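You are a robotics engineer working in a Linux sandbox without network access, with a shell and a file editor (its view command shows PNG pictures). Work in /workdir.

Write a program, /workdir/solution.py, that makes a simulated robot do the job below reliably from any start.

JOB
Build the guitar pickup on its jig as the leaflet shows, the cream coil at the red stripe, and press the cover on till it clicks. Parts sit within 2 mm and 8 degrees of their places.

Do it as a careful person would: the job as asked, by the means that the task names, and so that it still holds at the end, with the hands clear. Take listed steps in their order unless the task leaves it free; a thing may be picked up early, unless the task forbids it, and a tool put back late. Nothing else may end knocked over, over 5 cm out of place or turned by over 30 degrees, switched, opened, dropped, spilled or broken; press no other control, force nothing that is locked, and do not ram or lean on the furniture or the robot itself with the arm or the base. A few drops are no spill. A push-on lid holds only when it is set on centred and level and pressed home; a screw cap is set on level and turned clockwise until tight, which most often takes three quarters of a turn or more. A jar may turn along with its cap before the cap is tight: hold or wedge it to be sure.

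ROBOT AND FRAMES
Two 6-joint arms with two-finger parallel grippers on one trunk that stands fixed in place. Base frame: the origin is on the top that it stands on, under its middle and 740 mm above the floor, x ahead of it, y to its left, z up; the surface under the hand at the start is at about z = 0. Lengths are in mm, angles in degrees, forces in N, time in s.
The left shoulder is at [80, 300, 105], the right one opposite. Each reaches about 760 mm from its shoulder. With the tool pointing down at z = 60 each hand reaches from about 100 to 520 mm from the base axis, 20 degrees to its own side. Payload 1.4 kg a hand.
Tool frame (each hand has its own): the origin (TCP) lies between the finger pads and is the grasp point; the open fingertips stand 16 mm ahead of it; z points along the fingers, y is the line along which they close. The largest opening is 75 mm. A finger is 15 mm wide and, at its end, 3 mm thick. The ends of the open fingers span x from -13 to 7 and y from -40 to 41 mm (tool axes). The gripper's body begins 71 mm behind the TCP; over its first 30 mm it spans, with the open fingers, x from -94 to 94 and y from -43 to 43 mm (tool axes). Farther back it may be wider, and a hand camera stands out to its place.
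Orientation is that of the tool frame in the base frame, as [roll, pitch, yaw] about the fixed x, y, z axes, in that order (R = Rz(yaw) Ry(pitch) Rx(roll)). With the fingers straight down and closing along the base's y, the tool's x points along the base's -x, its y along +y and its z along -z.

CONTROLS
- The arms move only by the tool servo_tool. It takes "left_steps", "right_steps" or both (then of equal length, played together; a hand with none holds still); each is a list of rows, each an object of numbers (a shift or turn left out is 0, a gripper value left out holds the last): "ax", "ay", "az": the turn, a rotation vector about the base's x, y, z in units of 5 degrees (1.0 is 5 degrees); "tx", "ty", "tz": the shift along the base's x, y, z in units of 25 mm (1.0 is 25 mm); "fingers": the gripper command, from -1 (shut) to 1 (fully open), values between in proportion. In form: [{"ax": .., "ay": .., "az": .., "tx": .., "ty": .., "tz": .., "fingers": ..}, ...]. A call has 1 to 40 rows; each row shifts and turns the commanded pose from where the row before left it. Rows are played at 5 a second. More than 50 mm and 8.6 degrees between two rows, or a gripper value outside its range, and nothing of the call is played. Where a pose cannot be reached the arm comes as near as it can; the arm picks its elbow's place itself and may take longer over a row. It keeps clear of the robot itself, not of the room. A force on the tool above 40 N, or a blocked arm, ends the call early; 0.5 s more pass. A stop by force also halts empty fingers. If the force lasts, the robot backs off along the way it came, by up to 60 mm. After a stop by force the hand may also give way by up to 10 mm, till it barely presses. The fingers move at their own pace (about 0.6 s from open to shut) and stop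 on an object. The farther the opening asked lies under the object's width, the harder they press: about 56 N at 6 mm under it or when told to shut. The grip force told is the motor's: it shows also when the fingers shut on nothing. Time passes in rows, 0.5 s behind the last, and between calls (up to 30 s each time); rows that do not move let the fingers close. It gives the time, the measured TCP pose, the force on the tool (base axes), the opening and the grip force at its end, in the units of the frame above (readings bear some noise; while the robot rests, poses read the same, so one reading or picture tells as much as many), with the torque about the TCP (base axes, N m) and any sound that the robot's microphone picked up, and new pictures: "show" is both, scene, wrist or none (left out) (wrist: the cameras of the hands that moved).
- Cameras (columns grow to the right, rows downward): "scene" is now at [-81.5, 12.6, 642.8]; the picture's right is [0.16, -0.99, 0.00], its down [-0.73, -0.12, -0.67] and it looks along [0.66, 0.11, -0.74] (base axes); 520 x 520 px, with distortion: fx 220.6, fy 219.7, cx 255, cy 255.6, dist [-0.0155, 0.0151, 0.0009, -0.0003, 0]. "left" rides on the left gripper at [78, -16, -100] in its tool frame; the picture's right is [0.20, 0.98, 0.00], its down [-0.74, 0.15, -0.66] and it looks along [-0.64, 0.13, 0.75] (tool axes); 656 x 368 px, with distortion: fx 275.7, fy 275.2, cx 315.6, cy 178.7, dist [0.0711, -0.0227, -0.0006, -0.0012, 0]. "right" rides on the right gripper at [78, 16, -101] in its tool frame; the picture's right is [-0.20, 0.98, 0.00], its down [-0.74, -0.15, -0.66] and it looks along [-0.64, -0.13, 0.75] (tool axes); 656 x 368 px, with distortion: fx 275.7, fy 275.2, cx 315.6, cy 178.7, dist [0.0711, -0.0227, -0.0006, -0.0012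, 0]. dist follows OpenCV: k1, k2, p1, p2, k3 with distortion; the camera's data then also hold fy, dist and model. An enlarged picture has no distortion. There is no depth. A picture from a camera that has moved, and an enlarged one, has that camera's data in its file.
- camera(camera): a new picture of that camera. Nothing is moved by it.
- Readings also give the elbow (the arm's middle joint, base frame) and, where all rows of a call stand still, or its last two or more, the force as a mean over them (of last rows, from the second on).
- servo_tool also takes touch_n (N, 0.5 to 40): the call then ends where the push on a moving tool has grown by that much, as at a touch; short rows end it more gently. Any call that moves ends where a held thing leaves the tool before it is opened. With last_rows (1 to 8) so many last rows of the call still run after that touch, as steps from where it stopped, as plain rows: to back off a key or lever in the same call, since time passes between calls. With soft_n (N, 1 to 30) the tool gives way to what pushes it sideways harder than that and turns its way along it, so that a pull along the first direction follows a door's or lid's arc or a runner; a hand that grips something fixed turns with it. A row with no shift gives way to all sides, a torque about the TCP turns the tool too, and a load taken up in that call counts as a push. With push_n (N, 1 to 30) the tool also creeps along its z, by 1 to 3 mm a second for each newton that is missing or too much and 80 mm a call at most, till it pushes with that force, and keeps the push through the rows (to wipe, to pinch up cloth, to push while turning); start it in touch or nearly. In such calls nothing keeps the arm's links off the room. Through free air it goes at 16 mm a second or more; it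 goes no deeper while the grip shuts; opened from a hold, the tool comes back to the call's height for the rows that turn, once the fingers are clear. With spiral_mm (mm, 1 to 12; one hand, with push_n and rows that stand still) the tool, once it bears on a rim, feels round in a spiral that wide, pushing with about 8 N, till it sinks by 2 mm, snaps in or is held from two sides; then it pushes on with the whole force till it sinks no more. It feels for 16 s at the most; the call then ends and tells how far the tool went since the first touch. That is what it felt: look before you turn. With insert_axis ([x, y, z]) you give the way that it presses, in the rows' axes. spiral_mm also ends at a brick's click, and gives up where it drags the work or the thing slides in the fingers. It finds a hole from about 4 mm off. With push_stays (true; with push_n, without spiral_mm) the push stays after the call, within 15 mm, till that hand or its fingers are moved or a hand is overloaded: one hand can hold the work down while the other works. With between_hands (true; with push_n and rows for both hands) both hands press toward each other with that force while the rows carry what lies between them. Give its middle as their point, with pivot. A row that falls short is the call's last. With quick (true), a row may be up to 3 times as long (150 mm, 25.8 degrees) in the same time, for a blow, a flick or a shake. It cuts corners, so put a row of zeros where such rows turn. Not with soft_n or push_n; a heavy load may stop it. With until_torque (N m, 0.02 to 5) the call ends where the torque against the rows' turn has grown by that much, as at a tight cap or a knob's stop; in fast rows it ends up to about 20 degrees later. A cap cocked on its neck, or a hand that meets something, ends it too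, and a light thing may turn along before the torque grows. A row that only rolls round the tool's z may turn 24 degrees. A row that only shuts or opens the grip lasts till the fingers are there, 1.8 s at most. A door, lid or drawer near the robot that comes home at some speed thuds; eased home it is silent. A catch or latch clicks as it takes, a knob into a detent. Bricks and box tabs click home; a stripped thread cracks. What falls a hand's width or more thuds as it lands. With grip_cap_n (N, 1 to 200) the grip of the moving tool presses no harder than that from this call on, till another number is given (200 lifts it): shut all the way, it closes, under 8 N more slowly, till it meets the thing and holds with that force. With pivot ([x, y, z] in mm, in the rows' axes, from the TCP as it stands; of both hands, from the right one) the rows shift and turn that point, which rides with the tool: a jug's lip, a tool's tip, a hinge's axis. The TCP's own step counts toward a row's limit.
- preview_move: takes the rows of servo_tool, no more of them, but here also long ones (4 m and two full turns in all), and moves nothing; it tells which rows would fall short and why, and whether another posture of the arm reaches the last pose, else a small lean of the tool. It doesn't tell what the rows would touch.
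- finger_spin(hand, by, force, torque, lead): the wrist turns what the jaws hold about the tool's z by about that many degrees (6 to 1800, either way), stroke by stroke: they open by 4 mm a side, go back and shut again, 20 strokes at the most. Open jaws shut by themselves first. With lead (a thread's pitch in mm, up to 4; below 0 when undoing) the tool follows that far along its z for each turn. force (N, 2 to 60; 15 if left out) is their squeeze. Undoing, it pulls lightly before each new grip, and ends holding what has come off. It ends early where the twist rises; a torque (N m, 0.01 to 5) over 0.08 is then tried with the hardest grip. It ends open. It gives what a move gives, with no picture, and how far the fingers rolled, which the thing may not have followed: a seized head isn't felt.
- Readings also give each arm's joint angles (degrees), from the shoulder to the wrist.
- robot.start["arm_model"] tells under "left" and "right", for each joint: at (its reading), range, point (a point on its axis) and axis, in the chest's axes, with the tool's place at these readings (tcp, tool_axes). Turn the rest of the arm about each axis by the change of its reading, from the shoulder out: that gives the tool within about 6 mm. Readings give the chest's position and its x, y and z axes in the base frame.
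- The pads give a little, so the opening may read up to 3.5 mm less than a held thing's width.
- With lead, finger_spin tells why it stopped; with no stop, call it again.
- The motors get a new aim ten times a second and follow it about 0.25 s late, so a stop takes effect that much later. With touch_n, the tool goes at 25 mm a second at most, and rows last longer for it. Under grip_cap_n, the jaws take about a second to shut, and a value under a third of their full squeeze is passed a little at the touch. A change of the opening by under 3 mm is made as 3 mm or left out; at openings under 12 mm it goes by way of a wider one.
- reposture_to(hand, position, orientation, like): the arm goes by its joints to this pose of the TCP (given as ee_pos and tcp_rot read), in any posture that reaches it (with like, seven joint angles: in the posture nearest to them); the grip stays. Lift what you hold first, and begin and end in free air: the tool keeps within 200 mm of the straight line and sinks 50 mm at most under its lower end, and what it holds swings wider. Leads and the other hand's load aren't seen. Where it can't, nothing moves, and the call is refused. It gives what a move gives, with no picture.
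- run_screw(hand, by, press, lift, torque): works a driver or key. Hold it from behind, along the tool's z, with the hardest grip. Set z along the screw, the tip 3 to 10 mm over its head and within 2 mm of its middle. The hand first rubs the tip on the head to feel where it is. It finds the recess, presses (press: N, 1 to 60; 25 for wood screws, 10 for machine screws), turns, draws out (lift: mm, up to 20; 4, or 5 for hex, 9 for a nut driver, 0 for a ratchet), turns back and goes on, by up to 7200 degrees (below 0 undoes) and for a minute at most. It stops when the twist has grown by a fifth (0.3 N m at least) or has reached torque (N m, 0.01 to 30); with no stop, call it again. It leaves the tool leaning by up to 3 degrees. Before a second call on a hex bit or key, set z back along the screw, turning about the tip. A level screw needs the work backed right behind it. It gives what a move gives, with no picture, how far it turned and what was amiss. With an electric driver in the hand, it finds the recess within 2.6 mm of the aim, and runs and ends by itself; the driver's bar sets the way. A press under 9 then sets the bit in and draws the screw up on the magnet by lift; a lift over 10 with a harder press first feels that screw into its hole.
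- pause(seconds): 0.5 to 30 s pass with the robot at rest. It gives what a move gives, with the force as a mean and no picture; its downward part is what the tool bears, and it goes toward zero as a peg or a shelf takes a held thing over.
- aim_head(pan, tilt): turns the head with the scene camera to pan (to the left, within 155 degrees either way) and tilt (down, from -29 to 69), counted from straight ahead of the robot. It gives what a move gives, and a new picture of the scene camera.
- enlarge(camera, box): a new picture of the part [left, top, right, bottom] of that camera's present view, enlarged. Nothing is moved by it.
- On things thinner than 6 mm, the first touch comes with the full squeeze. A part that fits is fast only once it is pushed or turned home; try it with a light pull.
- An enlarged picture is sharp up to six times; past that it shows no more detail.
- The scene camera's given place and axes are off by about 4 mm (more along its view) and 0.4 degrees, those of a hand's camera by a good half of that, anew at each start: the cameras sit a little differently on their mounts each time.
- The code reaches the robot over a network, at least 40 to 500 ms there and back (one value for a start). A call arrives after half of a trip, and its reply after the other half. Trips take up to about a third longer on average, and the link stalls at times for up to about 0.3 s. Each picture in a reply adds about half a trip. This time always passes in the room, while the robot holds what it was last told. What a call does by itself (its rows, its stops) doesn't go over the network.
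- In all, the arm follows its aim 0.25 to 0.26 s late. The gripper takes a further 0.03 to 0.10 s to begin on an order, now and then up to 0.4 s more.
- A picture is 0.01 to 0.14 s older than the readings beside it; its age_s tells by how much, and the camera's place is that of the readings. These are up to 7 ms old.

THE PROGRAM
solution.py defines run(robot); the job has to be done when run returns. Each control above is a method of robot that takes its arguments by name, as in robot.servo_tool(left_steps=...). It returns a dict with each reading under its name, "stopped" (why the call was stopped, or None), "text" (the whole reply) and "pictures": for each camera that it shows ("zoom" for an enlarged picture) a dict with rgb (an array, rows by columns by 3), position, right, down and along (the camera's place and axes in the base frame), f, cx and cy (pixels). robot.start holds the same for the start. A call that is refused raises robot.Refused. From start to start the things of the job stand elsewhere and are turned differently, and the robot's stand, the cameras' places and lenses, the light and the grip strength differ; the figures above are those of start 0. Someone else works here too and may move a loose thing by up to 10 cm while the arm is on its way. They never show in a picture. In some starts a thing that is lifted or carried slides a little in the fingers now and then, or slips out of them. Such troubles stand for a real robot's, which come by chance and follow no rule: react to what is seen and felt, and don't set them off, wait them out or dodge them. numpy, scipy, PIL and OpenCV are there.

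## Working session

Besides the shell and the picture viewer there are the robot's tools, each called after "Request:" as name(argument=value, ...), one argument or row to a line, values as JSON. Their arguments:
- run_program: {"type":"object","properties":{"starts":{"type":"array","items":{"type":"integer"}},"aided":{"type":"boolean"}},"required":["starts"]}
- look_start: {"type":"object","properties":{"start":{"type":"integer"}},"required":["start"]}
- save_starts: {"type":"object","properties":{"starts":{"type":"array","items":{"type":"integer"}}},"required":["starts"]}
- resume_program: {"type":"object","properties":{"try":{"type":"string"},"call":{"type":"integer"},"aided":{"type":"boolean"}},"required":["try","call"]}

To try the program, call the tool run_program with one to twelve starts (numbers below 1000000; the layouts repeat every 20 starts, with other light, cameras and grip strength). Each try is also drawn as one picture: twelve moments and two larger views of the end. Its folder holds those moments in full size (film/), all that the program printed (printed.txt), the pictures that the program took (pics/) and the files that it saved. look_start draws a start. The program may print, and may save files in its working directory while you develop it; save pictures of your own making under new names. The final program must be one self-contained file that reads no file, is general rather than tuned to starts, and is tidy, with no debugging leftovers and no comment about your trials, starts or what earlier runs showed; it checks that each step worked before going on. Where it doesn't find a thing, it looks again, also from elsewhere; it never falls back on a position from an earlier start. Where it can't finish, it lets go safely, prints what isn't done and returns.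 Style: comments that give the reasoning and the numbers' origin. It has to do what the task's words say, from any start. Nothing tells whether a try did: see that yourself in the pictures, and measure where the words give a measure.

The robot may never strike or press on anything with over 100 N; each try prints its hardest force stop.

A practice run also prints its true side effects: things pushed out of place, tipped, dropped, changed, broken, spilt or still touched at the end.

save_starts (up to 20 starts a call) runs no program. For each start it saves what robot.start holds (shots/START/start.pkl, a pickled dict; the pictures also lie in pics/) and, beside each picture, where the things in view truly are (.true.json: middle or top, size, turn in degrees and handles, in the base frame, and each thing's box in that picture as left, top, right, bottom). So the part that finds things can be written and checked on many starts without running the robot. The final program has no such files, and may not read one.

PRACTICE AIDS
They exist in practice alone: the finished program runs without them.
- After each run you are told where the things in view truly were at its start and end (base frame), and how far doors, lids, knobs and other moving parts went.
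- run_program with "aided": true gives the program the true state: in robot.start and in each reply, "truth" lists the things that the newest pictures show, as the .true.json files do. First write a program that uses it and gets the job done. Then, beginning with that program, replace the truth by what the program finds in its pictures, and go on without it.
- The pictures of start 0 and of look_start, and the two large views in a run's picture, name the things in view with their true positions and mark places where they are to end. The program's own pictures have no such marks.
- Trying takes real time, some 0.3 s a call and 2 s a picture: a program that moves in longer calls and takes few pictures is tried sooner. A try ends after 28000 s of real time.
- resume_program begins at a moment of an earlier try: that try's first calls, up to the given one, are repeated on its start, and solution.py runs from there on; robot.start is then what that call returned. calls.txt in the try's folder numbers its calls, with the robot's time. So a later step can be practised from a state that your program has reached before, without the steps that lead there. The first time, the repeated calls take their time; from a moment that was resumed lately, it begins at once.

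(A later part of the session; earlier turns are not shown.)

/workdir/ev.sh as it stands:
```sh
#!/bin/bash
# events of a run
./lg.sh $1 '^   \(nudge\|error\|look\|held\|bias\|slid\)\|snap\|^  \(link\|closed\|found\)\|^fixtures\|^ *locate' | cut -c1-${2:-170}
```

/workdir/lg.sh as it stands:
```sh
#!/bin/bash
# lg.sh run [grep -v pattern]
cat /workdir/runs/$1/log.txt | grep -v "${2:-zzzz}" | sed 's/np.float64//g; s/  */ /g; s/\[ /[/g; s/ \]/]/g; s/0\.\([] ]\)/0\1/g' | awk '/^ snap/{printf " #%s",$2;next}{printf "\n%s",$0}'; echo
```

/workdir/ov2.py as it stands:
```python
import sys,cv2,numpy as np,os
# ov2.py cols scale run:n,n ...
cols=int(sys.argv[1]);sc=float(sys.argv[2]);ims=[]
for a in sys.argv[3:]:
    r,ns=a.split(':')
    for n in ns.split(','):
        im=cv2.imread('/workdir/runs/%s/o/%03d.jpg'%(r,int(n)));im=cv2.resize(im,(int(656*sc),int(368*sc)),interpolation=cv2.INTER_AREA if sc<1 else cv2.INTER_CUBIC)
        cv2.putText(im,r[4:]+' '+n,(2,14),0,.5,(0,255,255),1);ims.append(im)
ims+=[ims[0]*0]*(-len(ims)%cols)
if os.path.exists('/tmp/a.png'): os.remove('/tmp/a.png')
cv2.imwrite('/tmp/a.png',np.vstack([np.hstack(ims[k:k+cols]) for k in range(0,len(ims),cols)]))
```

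Request:
run_program(
  starts=[2,3,10,16,17,19],
)

```text
start 2: the program ran to its end; ended at 1178 s after 693 calls; force stops 1, the hardest at 40 N; side effects: none; picture: runs/032_start2/film.png
truly, at the start (base frame, mm): pickup baseplate middle [304.0, 320.0, 29.0], turned -93.0 degrees; bar magnet middle [299.0, 235.0, 23.0], turned -93.0 degrees; maple spacer middle [249.0, 238.0, 23.0], turned -93.0 degrees; maple spacer middle [204.0, 241.0, 23.0], turned -93.0 degrees; cream coil bobbin middle [234.0, 338.0, 18.0], turned -55.0 degrees; black coil bobbin middle [154.0, 326.0, 9.0], turned -97.0 degrees; open pickup cover middle [354.0, -143.0, 19.0], turned 148.0 degrees; blue harness lead middle [399.0, -270.0, 2.0]; blue harness lead middle [399.0, -340.0, 2.0]; blue mini plug middle [324.0, -288.0, 5.0], turned 90.0 degrees; blue mini plug middle [324.0, -322.0, 5.0], turned 90.0 degrees; blue mini plug middle [324.0, -252.0, 5.0], turned 90.0 degrees; blue mini plug middle [324.0, -358.0, 5.0], turned 90.0 degrees; blue harness lead middle [399.0, -410.0, 2.0]; blue mini plug middle [324.0, -392.0, 5.0], turned 90.0 degrees; coil parts board middle [257.0, 283.0, 14.0], turned -93.0 degrees
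truly, at the end (base frame, mm): pickup baseplate middle [250.0, 79.0, 33.0], turned 90.0 degrees; bar magnet middle [250.0, 79.0, 36.0], turned -90.0 degrees; cream coil bobbin middle [241.0, 79.0, 45.0], turned -90.0 degrees; black coil bobbin middle [259.0, 79.0, 45.0], turned -89.0 degrees; silver pole piece middle [247.0, 64.0, 53.0], turned 89.0 degrees; silver pole piece middle [241.0, 74.0, 42.0], turned -19.0 degrees; silver pole piece middle [241.0, 84.0, 42.0], turned 41.0 degrees; silver pole piece middle [241.0, 104.0, 42.0], turned -34.0 degrees; silver pole piece middle [241.0, 54.0, 42.0], turned -50.0 degrees; silver pole piece middle [241.0, 94.0, 42.0], turned 52.0 degrees; gold pole piece middle [259.0, 64.0, 42.0], turned 126.0 degrees; gold pole piece middle [259.0, 84.0, 42.0], turned -15.0 degrees; gold pole piece middle [259.0, 104.0, 42.0], turned -60.0 degrees; gold pole piece middle [259.0, 74.0, 42.0], turned -149.0 degrees; gold pole piece middle [259.0, 54.0, 42.0], turned -108.0 degrees; gold pole piece middle [259.0, 94.0, 42.0], turned 139.0 degrees
The pickup is built.

start 3: the program ran to its end; ended at 1627 s after 962 calls; force stops 0; side effects: none; picture: runs/032_start3/film.png
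truly, at the start (base frame, mm): pickup baseplate middle [350.0, 175.0, 29.0], turned -90.0 degrees; bar magnet middle [350.0, 90.0, 23.0], turned -90.0 degrees; maple spacer middle [300.0, 90.0, 23.0], turned -90.0 degrees; maple spacer middle [255.0, 90.0, 23.0], turned -90.0 degrees; cream coil bobbin middle [388.0, 22.0, 6.0], turned 17.0 degrees; black coil bobbin middle [196.0, 125.0, 9.0], turned 87.0 degrees; silver pole piece middle [381.0, -259.0, 21.0], turned 45.0 degrees; silver pole piece middle [357.0, -183.0, 21.0], turned -71.0 degrees; gold pole piece middle [394.0, -236.0, 9.0], turned -152.0 degrees; gold pole piece middle [347.0, -265.0, 21.0], turned -52.0 degrees; open pickup cover middle [363.0, -340.0, 22.0], turned 25.0 degrees; red mini plug middle [374.0, 298.0, 5.0], turned 90.0 degrees; red mini plug middle [374.0, 262.0, 5.0], turned 90.0 degrees; red mini plug middle [374.0, 332.0, 5.0], turned 90.0 degrees; red harness lead middle [449.0, 280.0, 2.0]; red mini plug middle [374.0, 368.0, 5.0], turned 90.0 degrees
truly, at the end (base frame, mm): pickup baseplate middle [300.0, -70.0, 33.0], turned -90.0 degrees; cream coil bobbin middle [291.0, -71.0, 45.0], turned -90.0 degrees; black coil bobbin middle [309.0, -71.0, 45.0], turned 90.0 degrees; gold pole piece middle [222.0, -380.0, 2.0], turned 0.0 degrees; open pickup cover middle [365.0, -340.0, 22.0], turned 26.0 degrees; yellow scrap tray middle [265.0, -582.0, 13.0], turned -90.0 degrees; blue mini plug middle [374.0, -542.0, 5.0], turned 90.0 degrees; yellow mini plug middle [374.0, 508.0, 5.0], turned 90.0 degrees; blue mini plug middle [374.0, -508.0, 5.0], turned 90.0 degrees; yellow mini plug middle [374.0, 472.0, 5.0], turned 90.0 degrees; blue mini plug middle [374.0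, -578.0, 5.0], turned 90.0 degrees; blue mini plug middle [374.0, -472.0, 5.0], turned 90.0 degrees; red mini plug middle [374.0, 438.0, 5.0], turned 90.0 degrees; blue mini plug middle [374.0, -438.0, 5.0], turned 90.0 degrees; red mini plug middle [374.0, 402.0, 5.0], turned 90.0 degrees; blue mini plug middle [374.0, -402.0, 5.0], turned 90.0 degrees
Stopped: the gold pole does not go into its place.
Not done: gold pole, cover

start 10: the program ran to its end; ended at 1399 s after 950 calls; force stops 0; side effects: none; picture: runs/032_start10/film.png
truly, at the start (base frame, mm): pickup baseplate middle [350.0, 129.0, 29.0], turned -90.0 degrees; bar magnet middle [350.0, 44.0, 23.0], turned -90.0 degrees; maple spacer middle [300.0, 44.0, 23.0], turned -90.0 degrees; maple spacer middle [255.0, 44.0, 23.0], turned -90.0 degrees; cream coil bobbin middle [236.0, 187.0, 17.0], turned 119.0 degrees; black coil bobbin middle [410.0, 76.0, 9.0], turned 98.0 degrees; silver pole piece middle [334.0, -392.0, 21.0], turned 11.0 degrees; silver pole piece middle [389.0, -429.0, 9.0], turned -151.0 degrees; gold pole piece middle [336.0, -361.0, 21.0], turned -7.0 degrees; open pickup cover middle [385.0, -343.0, 22.0], turned -73.0 degrees; red mini plug middle [374.0, 282.0, 5.0], turned 90.0 degrees; red mini plug middle [374.0, 318.0, 5.0], turned 90.0 degrees; red mini plug middle [374.0, 248.0, 5.0], turned 90.0 degrees; red harness lead middle [449.0, 300.0, 2.0]; red mini plug middle [374.0, 352.0, 5.0], turned 90.0 degrees; red harness lead middle [449.0, 230.0, 2.0]
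truly, at the end (base frame, mm): pickup baseplate middle [300.0, -120.0, 33.0], turned -90.0 degrees; cream coil bobbin middle [291.0, -120.0, 45.0], turned 90.0 degrees; black coil bobbin middle [309.0, -120.0, 45.0], turned 90.0 degrees; silver pole piece middle [291.0, -135.0, 42.0], turned -42.0 degrees; silver pole piece middle [291.0, -95.0, 42.0], turned 72.0 degrees; silver pole piece middle [291.0, -105.0, 42.0], turned -24.0 degrees; silver pole piece middle [291.0, -125.0, 42.0], turned -127.0 degrees; silver pole piece middle [291.0, -145.0, 42.0], turned -75.0 degrees; silver pole piece middle [291.0, -115.0, 42.0], turned -133.0 degrees; gold pole piece middle [309.0, -145.0, 42.0], turned 104.0 degrees; gold pole piece middle [309.0, -105.0, 42.0], turned -37.0 degrees; gold pole piece middle [309.0, -115.0, 42.0], turned 17.0 degrees; gold pole piece middle [309.0, -125.0, 42.0], turned -141.0 degrees; gold pole piece middle [309.0, -95.0, 42.0], turned 50.0 degrees; gold pole piece middle [309.0, -135.0, 42.0], turned -3.0 degrees; open pickup cover middle [300.0, -120.0, 42.0], turned 90.0 degrees
The pickup is built.

start 16: the program ran to its end; ended at 1273 s after 711 calls; force stops 0; side effects: none; picture: runs/032_start16/film.png
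truly, at the start (base frame, mm): pickup baseplate middle [312.0, 172.0, 29.0], turned -94.0 degrees; bar magnet middle [306.0, 87.0, 23.0], turned -94.0 degrees; maple spacer middle [256.0, 91.0, 23.0], turned -94.0 degrees; maple spacer middle [211.0, 95.0, 23.0], turned -94.0 degrees; cream coil bobbin middle [218.0, 179.0, 18.0], turned -94.0 degrees; black coil bobbin middle [167.0, 193.0, 9.0], turned -79.0 degrees; open pickup cover middle [330.0, -369.0, 21.0], turned 133.0 degrees; red harness lead middle [399.0, 280.0, 2.0]; red harness lead middle [399.0, 350.0, 2.0]; red mini plug middle [324.0, 298.0, 5.0], turned 90.0 degrees; red mini plug middle [324.0, 262.0, 5.0], turned 90.0 degrees; red mini plug middle [324.0, 332.0, 5.0], turned 90.0 degrees; red mini plug middle [324.0, 368.0, 5.0], turned 90.0 degrees; red harness lead middle [399.0, 420.0, 2.0]; red mini plug middle [324.0, 402.0, 5.0], turned 90.0 degrees; blue harness lead middle [399.0, -420.0, 2.0]
truly, at the end (base frame, mm): pickup baseplate middle [250.0, -71.0, 33.0], turned -90.0 degrees; cream coil bobbin middle [241.0, -71.0, 45.0], turned -90.0 degrees; black coil bobbin middle [259.0, -71.0, 45.0], turned -90.0 degrees; silver pole piece middle [241.0, -86.0, 42.0], turned 6.0 degrees; silver pole piece middle [241.0, -76.0, 42.0], turned 164.0 degrees; silver pole piece middle [241.0, -56.0, 42.0], turned 88.0 degrees; silver pole piece middle [241.0, -96.0, 42.0], turned 27.0 degrees; silver pole piece middle [241.0, -46.0, 42.0], turned -23.0 degrees; silver pole piece middle [241.0, -66.0, 42.0], turned -30.0 degrees; gold pole piece middle [259.0, -46.0, 42.0], turned 107.0 degrees; gold pole piece middle [259.0, -96.0, 42.0], turned -15.0 degrees; gold pole piece middle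 [259.0, -66.0, 42.0], turned 103.0 degrees; gold pole piece middle [259.0, -86.0, 42.0], turned -7.0 degrees; gold pole piece middle [259.0, -76.0, 42.0], turned 107.0 degrees; gold pole piece middle [259.0, -56.0, 42.0], turned -84.0 degrees; open pickup cover middle [250.0, -71.0, 42.0], turned -90.0 degrees
The pickup is built.

start 17: the program ran to its end; ended at 1016 s after 829 calls; force stops 0; side effects: none; picture: runs/032_start17/film.png
truly, at the start (base frame, mm): pickup baseplate middle [300.0, 175.0, 29.0], turned -90.0 degrees; bar magnet middle [300.0, 90.0, 23.0], turned -90.0 degrees; maple spacer middle [250.0, 90.0, 23.0], turned -90.0 degrees; maple spacer middle [205.0, 90.0, 23.0], turned -90.0 degrees; cream coil bobbin middle [229.0, 177.0, 18.0], turned -21.0 degrees; black coil bobbin middle [150.0, 180.0, 9.0], turned -83.0 degrees; silver pole piece middle [343.0, -334.0, 9.0], turned 114.0 degrees; silver pole piece middle [341.0, -376.0, 9.0], turned -168.0 degrees; gold pole piece middle [344.0, -304.0, 9.0], turned 70.0 degrees; gold pole piece middle [350.0, -235.0, 9.0], turned 22.0 degrees; open pickup cover middle [303.0, -275.0, 22.0], turned -90.0 degrees; red harness lead middle [399.0, 280.0, 2.0]; red harness lead middle [399.0, 350.0, 2.0]; red mini plug middle [324.0, 298.0, 5.0], turned 90.0 degrees; red mini plug middle [324.0, 262.0, 5.0], turned 90.0 degrees; red mini plug middle [324.0, 332.0, 5.0], turned 90.0 degrees
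truly, at the end (base frame, mm): pickup baseplate middle [250.0, -70.0, 33.0], turned -90.0 degrees; cream coil bobbin middle [241.0, -71.0, 45.0], turned 90.0 degrees; black coil bobbin middle [259.0, -71.0, 45.0], turned -90.0 degrees; gold pole piece middle [161.0, -370.0, 2.0], turned 90.0 degrees; open pickup cover middle [303.0, -275.0, 22.0], turned -90.0 degrees; yellow scrap tray middle [215.0, -582.0, 13.0], turned -90.0 degrees; yellow mini plug middle [324.0, 508.0, 5.0], turned 90.0 degrees; yellow mini plug middle [324.0, 472.0, 5.0], turned 90.0 degrees; red mini plug middle [324.0, 438.0, 5.0], turned 90.0 degrees; blue mini plug middle [324.0, -508.0, 5.0], turned 90.0 degrees; blue mini plug middle [324.0, -542.0, 5.0], turned 90.0 degrees; blue mini plug middle [324.0, -472.0, 5.0], turned 90.0 degrees; blue mini plug middle [324.0, -578.0, 5.0], turned 90.0 degrees; blue mini plug middle [324.0, -438.0, 5.0], turned 90.0 degrees; red mini plug middle [324.0, 402.0, 5.0], turned 90.0 degrees; blue mini plug middle [324.0, -402.0, 5.0], turned 90.0 degrees
Stopped: the gold pole does not go into its place.
Not done: gold pole, cover

start 19: the program ran to its end; ended at 1159 s after 665 calls; force stops 1, the hardest at 40 N; side effects: none; picture: runs/032_start19/film.png
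truly, at the start (base frame, mm): pickup baseplate middle [350.0, 125.0, 29.0], turned -90.0 degrees; bar magnet middle [350.0, 40.0, 23.0], turned -90.0 degrees; maple spacer middle [300.0, 40.0, 23.0], turned -90.0 degrees; maple spacer middle [255.0, 40.0, 23.0], turned -90.0 degrees; cream coil bobbin middle [224.0, 146.0, 18.0], turned -124.0 degrees; black coil bobbin middle [414.0, 100.0, 9.0], turned -99.0 degrees; silver pole piece middle [377.0, -244.0, 21.0], turned 124.0 degrees; silver pole piece middle [343.0, -313.0, 21.0], turned -139.0 degrees; gold pole piece middle [348.0, -239.0, 21.0], turned 152.0 degrees; gold pole piece middle [379.0, -273.0, 21.0], turned -131.0 degrees; gold pole piece middle [366.0, -304.0, 21.0], turned 21.0 degrees; gold pole piece middle [399.0, -244.0, 9.0], turned 77.0 degrees; open pickup cover middle [352.0, -404.0, 22.0], turned -39.0 degrees; red mini plug middle [374.0, 282.0, 5.0], turned 90.0 degrees; red mini plug middle [374.0, 318.0, 5.0], turned 90.0 degrees; red mini plug middle [374.0, 248.0, 5.0], turned 90.0 degrees
truly, at the end (base frame, mm): pickup baseplate middle [300.0, -120.0, 33.0], turned -90.0 degrees; cream coil bobbin middle [291.0, -121.0, 45.0], turned -90.0 degrees; black coil bobbin middle [309.0, -121.0, 45.0], turned 91.0 degrees; silver pole piece middle [291.0, -126.0, 42.0], turned 169.0 degrees; silver pole piece middle [291.0, -146.0, 42.0], turned 134.0 degrees; silver pole piece middle [291.0, -116.0, 42.0], turned 44.0 degrees; silver pole piece middle [291.0, -96.0, 42.0], turned -6.0 degrees; silver pole piece middle [291.0, -106.0, 42.0], turned -101.0 degrees; silver pole piece middle [291.0, -136.0, 42.0], turned -129.0 degrees; gold pole piece middle [309.0, -136.0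, 42.0], turned 103.0 degrees; gold pole piece middle [309.0, -146.0, 42.0], turned -167.0 degrees; gold pole piece middle [309.0, -106.0, 42.0], turned 165.0 degrees; gold pole piece middle [309.0, -116.0, 42.0], turned -102.0 degrees; gold pole piece middle [309.0, -126.0, 42.0], turned 46.0 degrees; gold pole piece middle [309.0, -96.0, 42.0], turned 105.0 degrees; open pickup cover middle [300.0, -120.0, 42.0], turned 90.0 degrees
The pickup is built.
```

```bash
cd /workdir; ./ev.sh 032_start2 150 | awk '/== 5 .* try 0/,0' | grep -v '^ filling\|^ revised True' | head -120
```

```text
== 5 black coil try 0 call 196 t 311.1 cpu 38
NO GRIP; inspecting [154.49 322.08 8.67]
== 5 black coil try 1 call 199 t 317.1 cpu 40
grip bobbin [154.19 322.37 8.74] [-0 1. -0] False left cost 7.7 11.04 18.04 tool [-0.99 0.12 0 -0.07 -0.57 -0.82]
ASIDE [350 80 8.95] [-0 1. -0]
== 5 black coil try 2 call 222 t 362.5 cpu 44
grip bobbin [351.54 79.55 8.65] [-0 1. -0] False left cost 0.6 66.7 73.7 tool [0.12 0.99 0 -0.14 0.02 -0.99]
ASIDE [160 80 10.1] [0 -0.65 0.76]
== 5 black coil try 3 call 247 t 409.9 cpu 47
grip bobbin [160.19 79.67 5.52] [0 -0 1.] True left cost 0.0 66.7 73.7 tool [0.71 0.71 -0 -0 0 -1.]
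 PLACED [-0.14 0.03 0.3 -0.03 -0.51 0.23] 0.92
== 6 silver pole try 0 call 274 t 452.7 cpu 49
grip pole [173.61 -95.92 21.] [0 0 1.] True left cost 0.0 4.76 11.76 tool [0.87 0.5 0 0 0 -1.]
 PLACED [-0.06 -0.08 0.04 0.29 -0.19 0] 0.61
== 7 silver pole try 0 call 304 t 498.6 cpu 54
NO GRIP; inspecting [179.7 -24.03 2.38]
== 7 silver pole try 1 call 308 t 514.7 cpu 59
grip pole [180.78 -24.24 2.38] [0 1. 0] True left cost 5.2 4.76 11.76 tool [1. 0.03 -0 0.01 -0.57 -0.82]
 revised False [0 0 0 0 0 0] []
 PLACED [-0.01 -0.01 0.16 0.03 -0.01 0] 0.72
== 8 silver pole try 0 call 345 t 590.5 cpu 66
grip pole [258.33 -51.68 21.] [-0 0 1.] True left cost 0.0 4.76 11.76 tool [0.97 -0.26 -0 -0 0 -1.]
 PLACED [-0.02 -0.01 -0.09 0.02 -0.05 0] 0.58
== 9 silver pole try 0 call 379 t 644.6 cpu 71
grip pole [241.46 -230.72 9.] [-0 -0 1.] True right cost 0.0 4.76 11.76 tool [1. -0 -0 -0 -0 -1.]
 PLACED [-0.02 -0.01 -0.19 0.02 -0.15 -0] 0.61
== 10 silver pole try 0 call 410 t 701.0 cpu 75
grip pole [332.8 -28.85 9.] [0 -0 1.] True right cost 0.0 4.76 11.76 tool [-1. 0 -0 0 -0 -1.]
 SLID
 SLID
 PLACED [0.01 0.02 0.11 -0.06 0.04 -0] 0.33
== 11 silver pole try 0 call 446 t 761.4 cpu 80
grip pole [181.39 -218.41 21.] [0 0 1.] True right cost 0.0 4.76 11.76 tool [0.26 0.97 0 0 0 -1.]
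 PLACED [0.07 0.02 0.25 -0.08 0.24 -0] 0.68
== 12 gold pole try 0 call 475 t 815.0 cpu 85
grip pole [295.79 -180.84 21.] [0 0 1.] True right cost 0.0 4.76 11.76 tool [-0.5 0.87 -0 0 0 -1.]
 PLACED [-0.04 -0 -0.21 0.04 -0.13 0] 0.8
== 13 gold pole try 0 call 511 t 869.6 cpu 92
grip pole [288.19 -207.01 20.99] [0 0 1.] True right cost 0.0 4.76 11.76 tool [-0.26 0.97 -0 0 0 -1.]
 PLACED [0.01 0.04 -0.38 -0.13 0.02 -0] 0.71
== 14 gold pole try 0 call 539 t 916.3 cpu 98
grip pole [279.75 -100.82 21.] [0 0 1.] True right cost 0.0 4.76 11.76 tool [-0.71 0.71 -0 0 0 -1.]
 PLACED [0.05 0.06 0.05 -0.19 0.2 -0] 0.75
== 15 gold pole try 0 call 569 t 964.5 cpu 104
grip pole [291.19 -124.57 20.99] [0 0 1.] True right cost 0.0 4.76 11.76 tool [-0.5 0.87 -0 0 0 -1.]
 PLACED [0.03 0.01 -0.12 -0.02 0.09 -0] 0.88
== 16 gold pole try 0 call 593 t 1006.3 cpu 110
grip pole [172.73 -161.85 21.] [0 0 1.] True right cost 0.0 4.76 11.76 tool [-0.71 0.71 -0 0 0 -1.]
 PLACED [-0.01 0.01 -0.24 -0.06 -0.07 -0] 0.72
== 17 gold pole try 0 call 626 t 1058.4 cpu 116
grip pole [261.5 -153.77 21.] [0 0 1.] True right cost 0.0 4.76 11.76 tool [-0.5 0.87 -0 0 0 -1.]
 PLACED [0.01 0 0.04 -0.03 0.01 -0] 0.78
== 18 cover try 0 call 649 t 1100.0 cpu 123
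grip cover [352.37 -145.24 19.89] [0.24 0.11 0.96] True right cost 0.0 39.0 46.0 tool [0.49 0.87 -0.11 -0.26 0.03 -0.96]
STOPPED stopped in row 1 (right hand): the force on the tool passed its limit at 40 N (the readings are from after the stop); the commanded pose is no
TROUBLE stopped in row 1 (right hand): the force on the tool passed its limit at 40 N (the readings are from after the stop); the commanded pose is no
END [] 1177.8 cpu 127 MB 445
```

View /workdir/runs/032_start2/film.png

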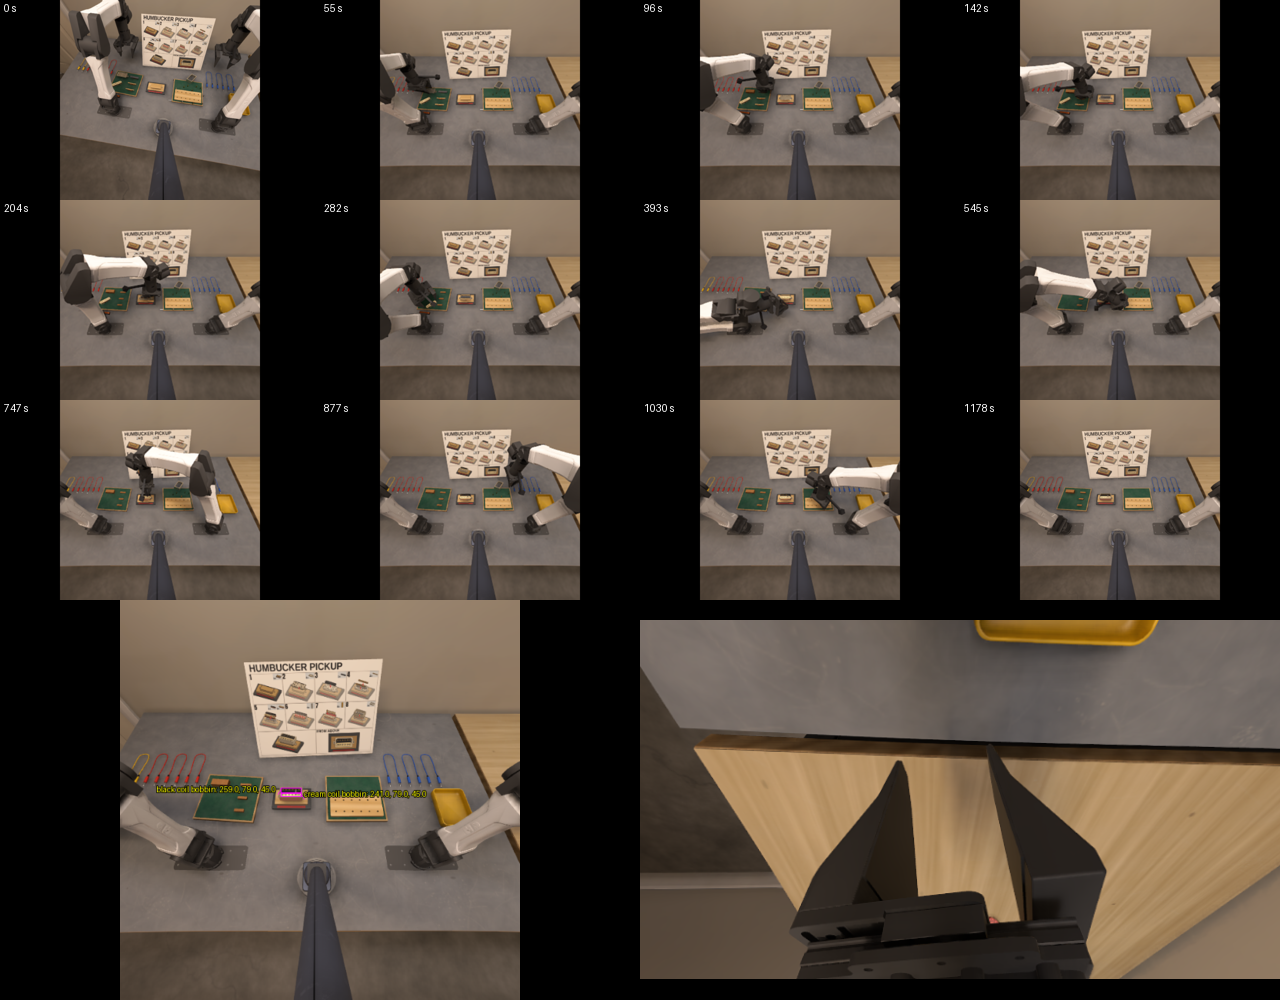

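```bash
cd /workdir; ./lg.sh 032_start2 | awk '/== 10 .* try 0/,/== 11 .* try 0/' | awk '/closed/,0' | cut -c1-170; ./lg.sh 032_start2 | tail -14 | cut -c1-330; ./ev.sh 032_start19 400 | grep -B3 -A3 STOPPED
```

```text
 closed 3.2 4.76
 look 200 dbias [-0 0.12 -0.21 0.24 0.06 0.05] jig 0.30/6 pole_board 0.76/32 pole 0.45/13 sd [0.23 0.49 0.99] #176
 link [-0.19 -0.88 0.48 0.18 -1.08 -0.47] 0.45
 held [0.01 0.01 0.02 -0.09 -0.06 -0] 0.5 24
 look 0 dbias [-0.04 -1.61 2.61 -2.08 0.37 0.09] jig 0.60/183 pole_board 0.86/393 coil_board 0.65/220 bobbin 0.75/288 baseplate 0.64/85 bobbin 0.76/159 cover 0.79/363 sd 
 bias right [58. 30 71. 72. 89. 58.] [-0.94 -0.03 1.08 0.46 0.82 -0.84] #177
 error [-1.8 3.71 -1.45 1.68 -0] h 38.0 miss 10.86
 nudge [0 3.88 -3.35 2.76 -0.8 1.78] got [0.04 3.96 -3.69 2.96 -0.71 1.78]
 error [-0.24 -0.24 -0.32 0.13 -0] h 28.2 miss 0.89
 nudge [0 1.01 0 0 0 0] got [0.03 1.04 0.07 -0.08 0.03 0.02]
 error [-0.2 -0.37 -0.36 0.18 -0] h 21.0 miss 1.10
 held [0.02 0.02 0.03 0.05 -0.16 -0] 0.25 23
 slid? [1.49 -0.03 0.97 0.36 11.82 -0.06] 0.54 28
 SLID
 look 200 dbias [-0.1 0.1 -0.18 0.21 -0.27 -0.07] jig 0.70/168 bobbin 0.86/271 baseplate 0.69/82 sd [0.18 0.17 0.15] #178
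 error [3.11 -0.14 -0.22 -11.94 -0.02] h 20.7 miss 8.19
 nudge [0 -1.03 0 0 0 0] got [0.07 -0.74 -0.08 -0.03 -0.02 -0.01]
 error [3.36 -0.78 -0.27 -11.93 -0.02] h 25.9 miss 9.08
 nudge [4.5 -4.97 5.54 -5.99 9.84 -2.75] got [4.52 -4.78 5.76 -6.25 9.54 -2.68]
 error [0.11 -1.64 1.19 -1.19 0] h 27.8 miss 4.33
 nudge [0 -1.84 2.83 -2.15 0.33 0.56] got [-0.02 -1.74 2.91 -2.13 0.26 0.49]
 error [0.3 0.48 0.21 -0.44 0] h 26.6 miss 1.50
 held [0 0 0 0.06 -0.01 -0.01] 0.22 28
 slid? [-2.98 0.4 1.75 -1.37 -9.64 0.02] 0.65 22
 SLID
 look 200 dbias [0.14 0.03 0.04 0.09 -0.27 -0.09] jig 0.68/204 bobbin 0.84/294 baseplate 0.72/88 sd [0.19 0.18 0.14] #179
 error [-2.13 -1.27 -2.23 8.77 -0] h 24.9 miss 6.53
 nudge [-3. 5.02 -7.87 7.53 -6.51 -0.65] got [-3.14 4.75 -7.95 7.5 -6.25 -0.6]
 error [-1.66 0.75 -0.65 0.95 -0] h 30.0 miss 4.78
 nudge [0 1.32 0 0 -0.52 0] got [-0.01 1.25 -0.01 0.03 -0.49 -0.02]
 error [-0.22 0.04 -0.85 0.49 -0] h 21.9 miss 0.58
 held [0 0.06 0.02 -0.22 0.01 0] 0.66 20
 look 200 dbias [-0.32 0.03 -0.06 0.01 0.07 -0.06] jig 0.71/172 bobbin 0.86/289 baseplate 0.75/82 sd [0.18 0.19 0.14] #180
 error [-1.79 0.6 -1.04 0.57 -0.01] h 21.7 miss 4.98
 nudge [0 0 0 0.08 -0.53 0] got [-0.08 -0.02 0.01 0.23 -0.57 -0.03]
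 error [0.04 0.86 -1.09 -0.07 -0.01] h 22.1 miss 2.25
 held [0.04 0.04 0.05 -0.17 0.18 0] 0.54 21
 look 200 dbias [0.06 0.04 -0.08 0.02 -0.02 0.03] jig 0.71/181 bobbin 0.87/281 baseplate 0.74/84 sd [0.17 0.19 0.14] #181
 error [0.52 0.51 -1.02 -0.24 -0.01] h 22.1 miss 1.91
 nudge [0 0 0 -0.14 0 0] got [-0.03 0.08 -0.18 0.05 -0.02 0.02]
 error [0.15 0.12 -1.04 -0.25 -0.01] h 22.3 miss 0.53
 held [0.03 0.05 0.04 -0.18 0.21 0] 0.55 21
 look 200 dbias [0.01 0.03 -0.04 0.03 -0 0.01] jig 0.70/180 bobbin 0.86/282 baseplate 0.73/83 sd [0.17 0.2 0.14] #182
 error [0.34 0.15 -1.06 -0.23 -0.01] h 22.1 miss 0.97
 nudge [0 1.47 0 0 0 0] got [0.04 1.38 -0.11 0.12 -0.1 0.02]
 nudge [0 0.22 0 0 0 0] got [0.03 -0.11 0.19 -0.21 0.03 0.02]
 nudge [0 0.2 0 0 0 0] got [0.04 0.21 -0.38 0.3 -0.03 -0.06]
 nudge [0 0.23 0 0 0 0] got [-0.06 0.52 -0.72 0.56 -0 0.05]
 held [-0.02 0.02 -0.01 -0.01 -0.04 0] 0.77 7
 look 200 dbias [-0.11 0.05 -0.12 0.08 -0.19 -0.1] jig 0.72/177 bobbin 0.82/271 baseplate 0.75/84 sd [0.16 0.19 0.14] #183
 error [0.65 0.29 -0.14 -0.91 -0] h 13.4 miss 0.92
 nudge [0 -3.29 0 0 0 0] got [0.02 -2.82 -0.17 0.06 0.12 0.01]
 look 200 dbias [-0.04 0.05 0 0.05 -0.06 -0.04] jig 0.69/176 bobbin 0.82/284 baseplate 0.76/85 sd [0.21 0.23 0.15] #184
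 locate [0.01 0.02 0.11 -0.06 0.04 -0] 0.33
 locate [-0.02 -0.05 2.27 0.14 -0.06 0.01] 0.33
 locate [-0.02 -0.04 4.79 0.09 -0.06 0.01] 0.25
 locate [0.01 -0.02 7.73 -0.01 0.04 0.01] 0.28
 locate [-0.01 0.01 9.76 -0.09 -0.03 0] 0.18
 locate [-0.01 -0.01 12.31 -0.06 -0.03 0] 0.19 #185
 PLACED [0.01 0.02 0.11 -0.06 0.04 -0] 0.33
 filling 0.18 0.15 0.63
== 11 silver pole try 0 call 446 t 761.4 cpu 80
 nudge [0 0 0 0.2 0.12 0] got [-0.11 0.04 -0.03 0.23 0.1 -0.04]
 error [-0.65 0.34 0.36 0.7 -0.02] h 25.5 miss 1.62
 held [-0 -0 -0.01 0.12 -0.07 0] 0.83 301
 look 200 dbias [0.06 -0.08 0.09 -0.06 -0.04 0.02] jig 0.70/136 coil_board 0.57/35 baseplate 0.75/57 sd [0.23 0.27 0.3] #301
 error [0.32 -0.08 0.24 0.69 -0.07] h 25.7 miss 0.74
 nudge [0 4.18 0 0 0 0] got [-0.06 3.31 0.19 -0.41 -0.02 -0.04]
 nudge [0 0.72 0 0 0 0] got [0.15 -0.04 0.15 -0.01 0.04 0.05]
 held [0 0.03 0.06 -0.05 -0.01 -0.03] 0.87 270
 look 200 dbias [-0.17 0.09 -0.25 -0.07 0.02 -0] jig 0.74/89 baseplate 0.81/22 sd [0.24 0.33 0.39] #302
 error [0.47 0.69 2.17 -0.27 -0.04] h 1.8 miss 2.19
HEARD heard: snap
STOPPED stopped in row 1 (right hand): the force on the tool passed its limit at 40 N (the readings are from after the stop); the commanded pose is now the measured one 45.0 [0.6, -0.4, 0.5] [0.43 -5.32 13.3 -12.43 0.24 0.29]
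TROUBLE stopped in row 1 (right hand): the force on the tool passed its limit at 40 N (the readings are from after the stop); the commanded pose is now the measured one call 692
END [] 1177.8 cpu 127 MB 445
 filling 0.25 0.77 0.61
== 18 cover try 0 call 636 t 1096.1 cpu 113
grip cover [352.71 -401.64 21.8] [0 0 1.] True right cost 0.0 39.0 46.0 tool [0.63 0.78 -0 -0 0 -1.]
STOPPED stopped in row 1 (right hand): the force on the tool passed its limit at 40 N (the readings are from after the stop); the commanded pose is now the measured one 44.9 [-0.7, 0.7, 3.1] [0.37 0 3.27 -3.74 0.42 -0.03]
TROUBLE stopped in row 1 (right hand): the force on the tool passed its limit at 40 N (the readings are from after the stop); the commanded pose is now the measured one call 664
END [] 1158.3 cpu 115 MB 447
```

```bash
cd /workdir; python3 ov2.py 3 0.75 032_start2:176,178,182,183,184,185,194,200,302
```

```text
(no output)
```

View /tmp/a.png

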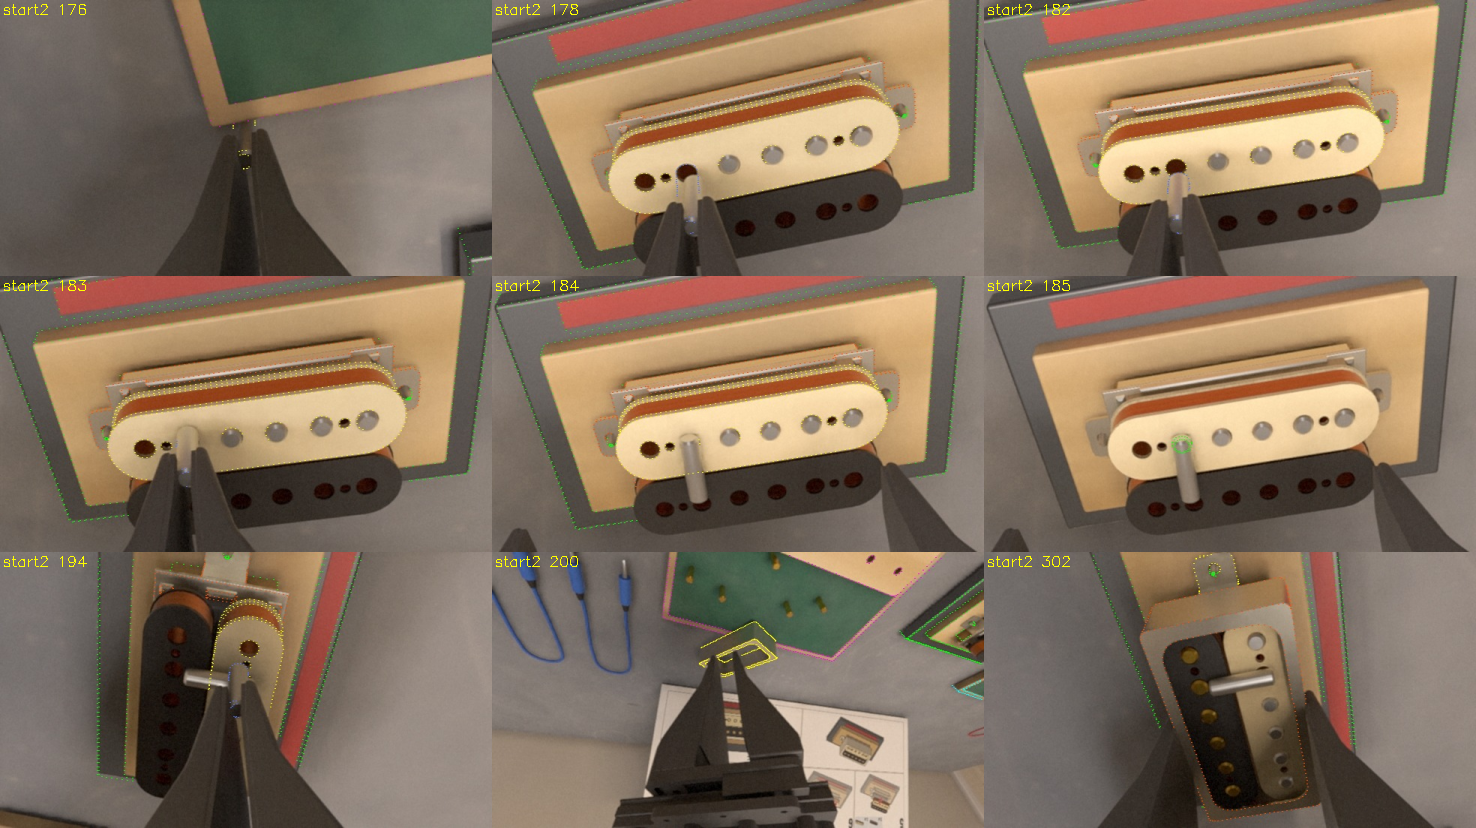

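```bash
cd /workdir; python3 - <<'E'
import re,glob,collections
import numpy as np
sl=[];rel=[];links=[]
for f in sorted(glob.glob('runs/0[23]*_start*/log.txt')):
    if f<'runs/026': continue
    seat=0;prev='';s='';lk=''
    for l in open(f):
        m=re.match(r'== (\d+) .* try (\d+)',l)
        if m: seat=int(m.group(1));prev=''
        if 'slid?' in l: s=l
        if l.startswith('   held'): h=l
        if l.startswith('   SLID'): sl.append('%s %d %s <- %s | link %s'%(f[5:16],seat,re.sub(' +',' ',s.strip()[6:]),h.split(']')[1].strip(),lk))
        if l.startswith('  link'):
            lk=re.sub(' +',' ',l.strip()[5:])
            if 6<=seat<18: links.append([float(x) for x in re.findall(r'-?[\d.]+',lk)])
        if l.startswith('  PLACED') and prev and 6<=seat<18:
            m=re.search(r'error \[(.*)\] h ([-\d.]+)',prev)
            rel.append((float(m.group(2)),float(l.split()[-1]),f[5:16],seat));prev=''
        if 'error' in l: prev=l
print('\n'.join(sl))
print(len(rel),np.percentile([r[0] for r in rel],[0,5,25,50,75,90,95,100]));print(np.percentile([r[1] for r in rel],[0,2,5,10,25,50,75,100]))
print([r for r in rel if r[0]>13.3 or r[1]<.5])
L=np.array(links);print(L.mean(0).round(2),L.std(0).round(2),np.abs(L).max(0),np.percentile(L[:,6],[0,5,10,50]))
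E
```

```text
Traceback (most recent call last):
  File "<stdin>", line 18, in <module>
ValueError: could not convert string to float: 'False'
```

```bash
cd /workdir; ./ev.sh 032_start3 150 | awk '/== 17 .* try 0/,0' | head -24; echo; ./ev.sh 032_start17 150 | awk '/== 17 .* try 0/,0' | head -24;  echo; ./ev.sh 032_start10 120 | grep -v '^ filling\|^ revised True\|PLACED\|^grip\|try 0' | head -60
```

```text
== 17 gold pole try 0 call 560 t 851.0 cpu 86
NO GRIP; inspecting [217.47 -378.66 2.38]
 revised True [-0.7 0.63 0.01 -0.01 0 -3.91] [('gold', (0.58), np.float32(0.88))]
== 17 gold pole try 1 call 563 t 860.1 cpu 91
grip pole [216.77 -378.03 2.39] [-0 1. 0] True right cost 4.2 4.76 11.76 tool [1. -0.01 -0 0 0.57 -0.82]
 revised True [-0.15 -7.89 6.61 -89.99 0.43 0.13] [('gold', (0.6), np.float32(0.88)), ('gold', (0.56), np.float32(0.97))]
REPLAN
== 17 gold pole try 2 call 566 t 870.4 cpu 96
grip pole [216.63 -385.92 9.] [-0 -0 1.] True right cost 0.0 4.76 11.76 tool [0.71 0.71 -0 -0 -0 -1.]
 revised False [0 0 0 0 0 0] [('gold', (0.54), np.float32(0.97))]
TROUBLE the fingers have not closed on the part call 580
== 17 gold pole try 3 call 580 t 897.5 cpu 100
MAP co 0.79 pog0.53
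NO GRIP; inspecting [216.9 -378.32 2.38]
 revised True [-0.13 0.27 0.02 -0.03 -0 0.18] [('gold', (0.57), np.float32(1.21))]
== 17 gold pole try 4 call 596 t 918.6 cpu 109
grip pole [216.77 -378.05 2.39] [-0 -1. -0] True right cost 4.2 4.76 11.76 tool [1. -0 -0 0 0.57 -0.82]
 revised True [0.07 -8.34 6.6 -89.99 0.08 0.39] [('gold', (0.62), np.float32(1.21)), ('gold', (0.55), np.float32(1.07))]
REPLAN
== 17 gold pole try 5 call 599 t 928.8 cpu 114
grip pole [216.84 -386.39 9.] [-0 0 -1.] True right cost 0.0 4.76 11.76 tool [0.97 0.26 -0 -0 -0 -1.]
 revised False [0 0 0 0 0 0] [('gold', (0.6), np.float32(1.07))]
TROUBLE the fingers have not closed on the part call 609
== 17 gold pole try 6 call 609 t 951.2 cpu 116

== 17 gold pole try 0 call 521 t 695.8 cpu 82
NO GRIP; inspecting [166.31 -368.61 2.38]
 revised True [0.39 -0.61 0.01 -0 -0.01 6.39] [('gold', (0.54), np.float32(1.39))]
== 17 gold pole try 1 call 524 t 700.8 cpu 83
TROUBLE no grip takes the gold pole call 524
== 17 gold pole try 2 call 524 t 700.8 cpu 85
MAP co 0.72 pog0.52
NO GRIP; inspecting [166.54 -369.2 2.38]
 revised True [0.1 -0.04 0.01 -0 -0 0.5] [('gold', (0.55), np.float32(1.44))]
== 17 gold pole try 3 call 540 t 716.2 cpu 90
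TROUBLE no grip takes the gold pole call 540
== 17 gold pole try 4 call 540 t 716.2 cpu 91
MAP co 0.72 pog0.50
NO GRIP; inspecting [166.5 -369.05 2.38]
 revised True [0.16 -0.19 0.01 0.01 -0 0.91] [('gold', (0.55), np.float32(1.39))]
== 17 gold pole try 5 call 556 t 732.3 cpu 97
TROUBLE no grip takes the gold pole call 556
== 17 gold pole try 6 call 556 t 732.3 cpu 99
MAP co 0.72 pog0.51
NO GRIP; inspecting [166.57 -369.13 2.38]
 revised True [0.1 -0.12 0.02 0 -0 0.43] [('gold', (0.53), np.float32(1.36))]
== 17 gold pole try 7 call 572 t 748.0 cpu 104
TROUBLE no grip takes the gold pole call 572
== 17 gold pole try 8 call 572 t 748.0 cpu 106


mount left [-3.86 0.1 2.15 -0.16 -0.24 0.06] [(0.58), (0.58)]
mount right [-0.51 2.05 3.01 0.01 -0.08 -0.15] [(0.57), (0.55)]
MAP ba 0.69 mag0.74 spw0.70 spw0.69 boc0.76 bob0.75 co 0.74 pog0.81 pog0.80 pog0.72 pog0.69 pog0.64 pos0.62 pos0.61 pos0
TROUBLE the part does not come over its place call 47
== 0 baseplate try 1 call 47 t 69.2 cpu 19
ASIDE [190 -120 11.1] [0 0 1.]
MAP ba 0.71 mag0.74 spw0.70 spw0.69 boc0.76 bob0.75 co 0.75 pog0.81 pog0.80 pog0.72 pog0.69 pog0.64 pos0.61 pos0.61 pos0
LENIENT 0.8
LENIENT 0.8
 SLID
TROUBLE the part is no longer there call 265
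== 5 black coil try 1 call 265 t 363.7 cpu 43
MAP bob0.80 co 0.75 pog0.81 pog0.80 pog0.73 pog0.68 pog0.65 pos0.63 pos0.61 pos0.61 pos0.59 pos0.56 pos0.55 pog0.49
FOLDED [-5, 38]
TROUBLE the hand does not come over the part call 294
== 5 black coil try 2 call 294 t 401.6 cpu 53
MAP bob0.80 co 0.75 pog0.81 pog0.80 pog0.72 pog0.68 pog0.64 pos0.62 pos0.62 pos0.60 pos0.57 pos0.57 pos0.56 pog0.50
ASIDE [210 -120 10.1] [0 0.65 0.76]
== 5 black coil try 3 call 342 t 464.8 cpu 63
NO GRIP; inspecting [303.85 -429.22 2.39]
== 9 silver pole try 1 call 459 t 649.0 cpu 82
 revised False [0 0 0 0 0 0] [('gold', (0.58), np.float32(1.45))]
 revised False [0 0 0 0 0 0] []
== 11 silver pole try 1 call 515 t 743.0 cpu 93
SEARCH 0 35
FIXTURE MOVED [1.33 -0.15 0 -0 -0 0.46]
MAP co 0.74 pog0.81 pog0.79 pog0.76 pog0.69 pog0.64 pog0.51
SEARCH 1 35
SWEEP [305.15 -325.76 15.] [('gold', array([322.48, -291.7 , 21.]), (0.75)), ('gold', array([338.42, -361.58, 21.01]), (
SEARCH 2 35
SWEEP [205.15 -325.76 15.] [('gold', array([210.94, -334.09, 9.]), (0.67)), ('gold', array([227.62, -280.81, 21.01]), (0
SEARCH 3 35
SWEEP [305.15 -425.76 15.] [('gold', array([312.77, -398.84, 21.01]), (0.6))]
SEARCH 4 35
SWEEP [305.15 -225.76 15.] []
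SEARCH 5 35
SWEEP [405.15 -325.76 15.] []
SEARCH 6 35
SWEEP [305.15 -125.76 15.] []
SEARCH 7 35
SWEEP [205.15 -425.76 15.] [('gold', array([215.18, -418.12, 9.]), (0.67))]
SEARCH 8 35
SWEEP [205.15 -225.76 15.] [('gold', array([227.54, -280.99, 21.01]), (0.55))]
SEARCH 9 35
SWEEP [405.15 -425.76 15.] []
SEARCH 10 35
FOLDED [4, 41]
SWEEP [405.15 -225.76 15.] []
SEARCH 11 35
SWEEP [205.15 -125.76 15.] []
SEARCH 12 35
SEARCH 13 35
SWEEP [305.15 -525.76 15.] []
SEARCH 14 35
SWEEP [505.15 -325.76 15.] []
SEARCH 15 35
SWEEP [405.15 -125.76 15.] []
SEARCH 16 35
SWEEP [105.15 -425.76 15.] []
```

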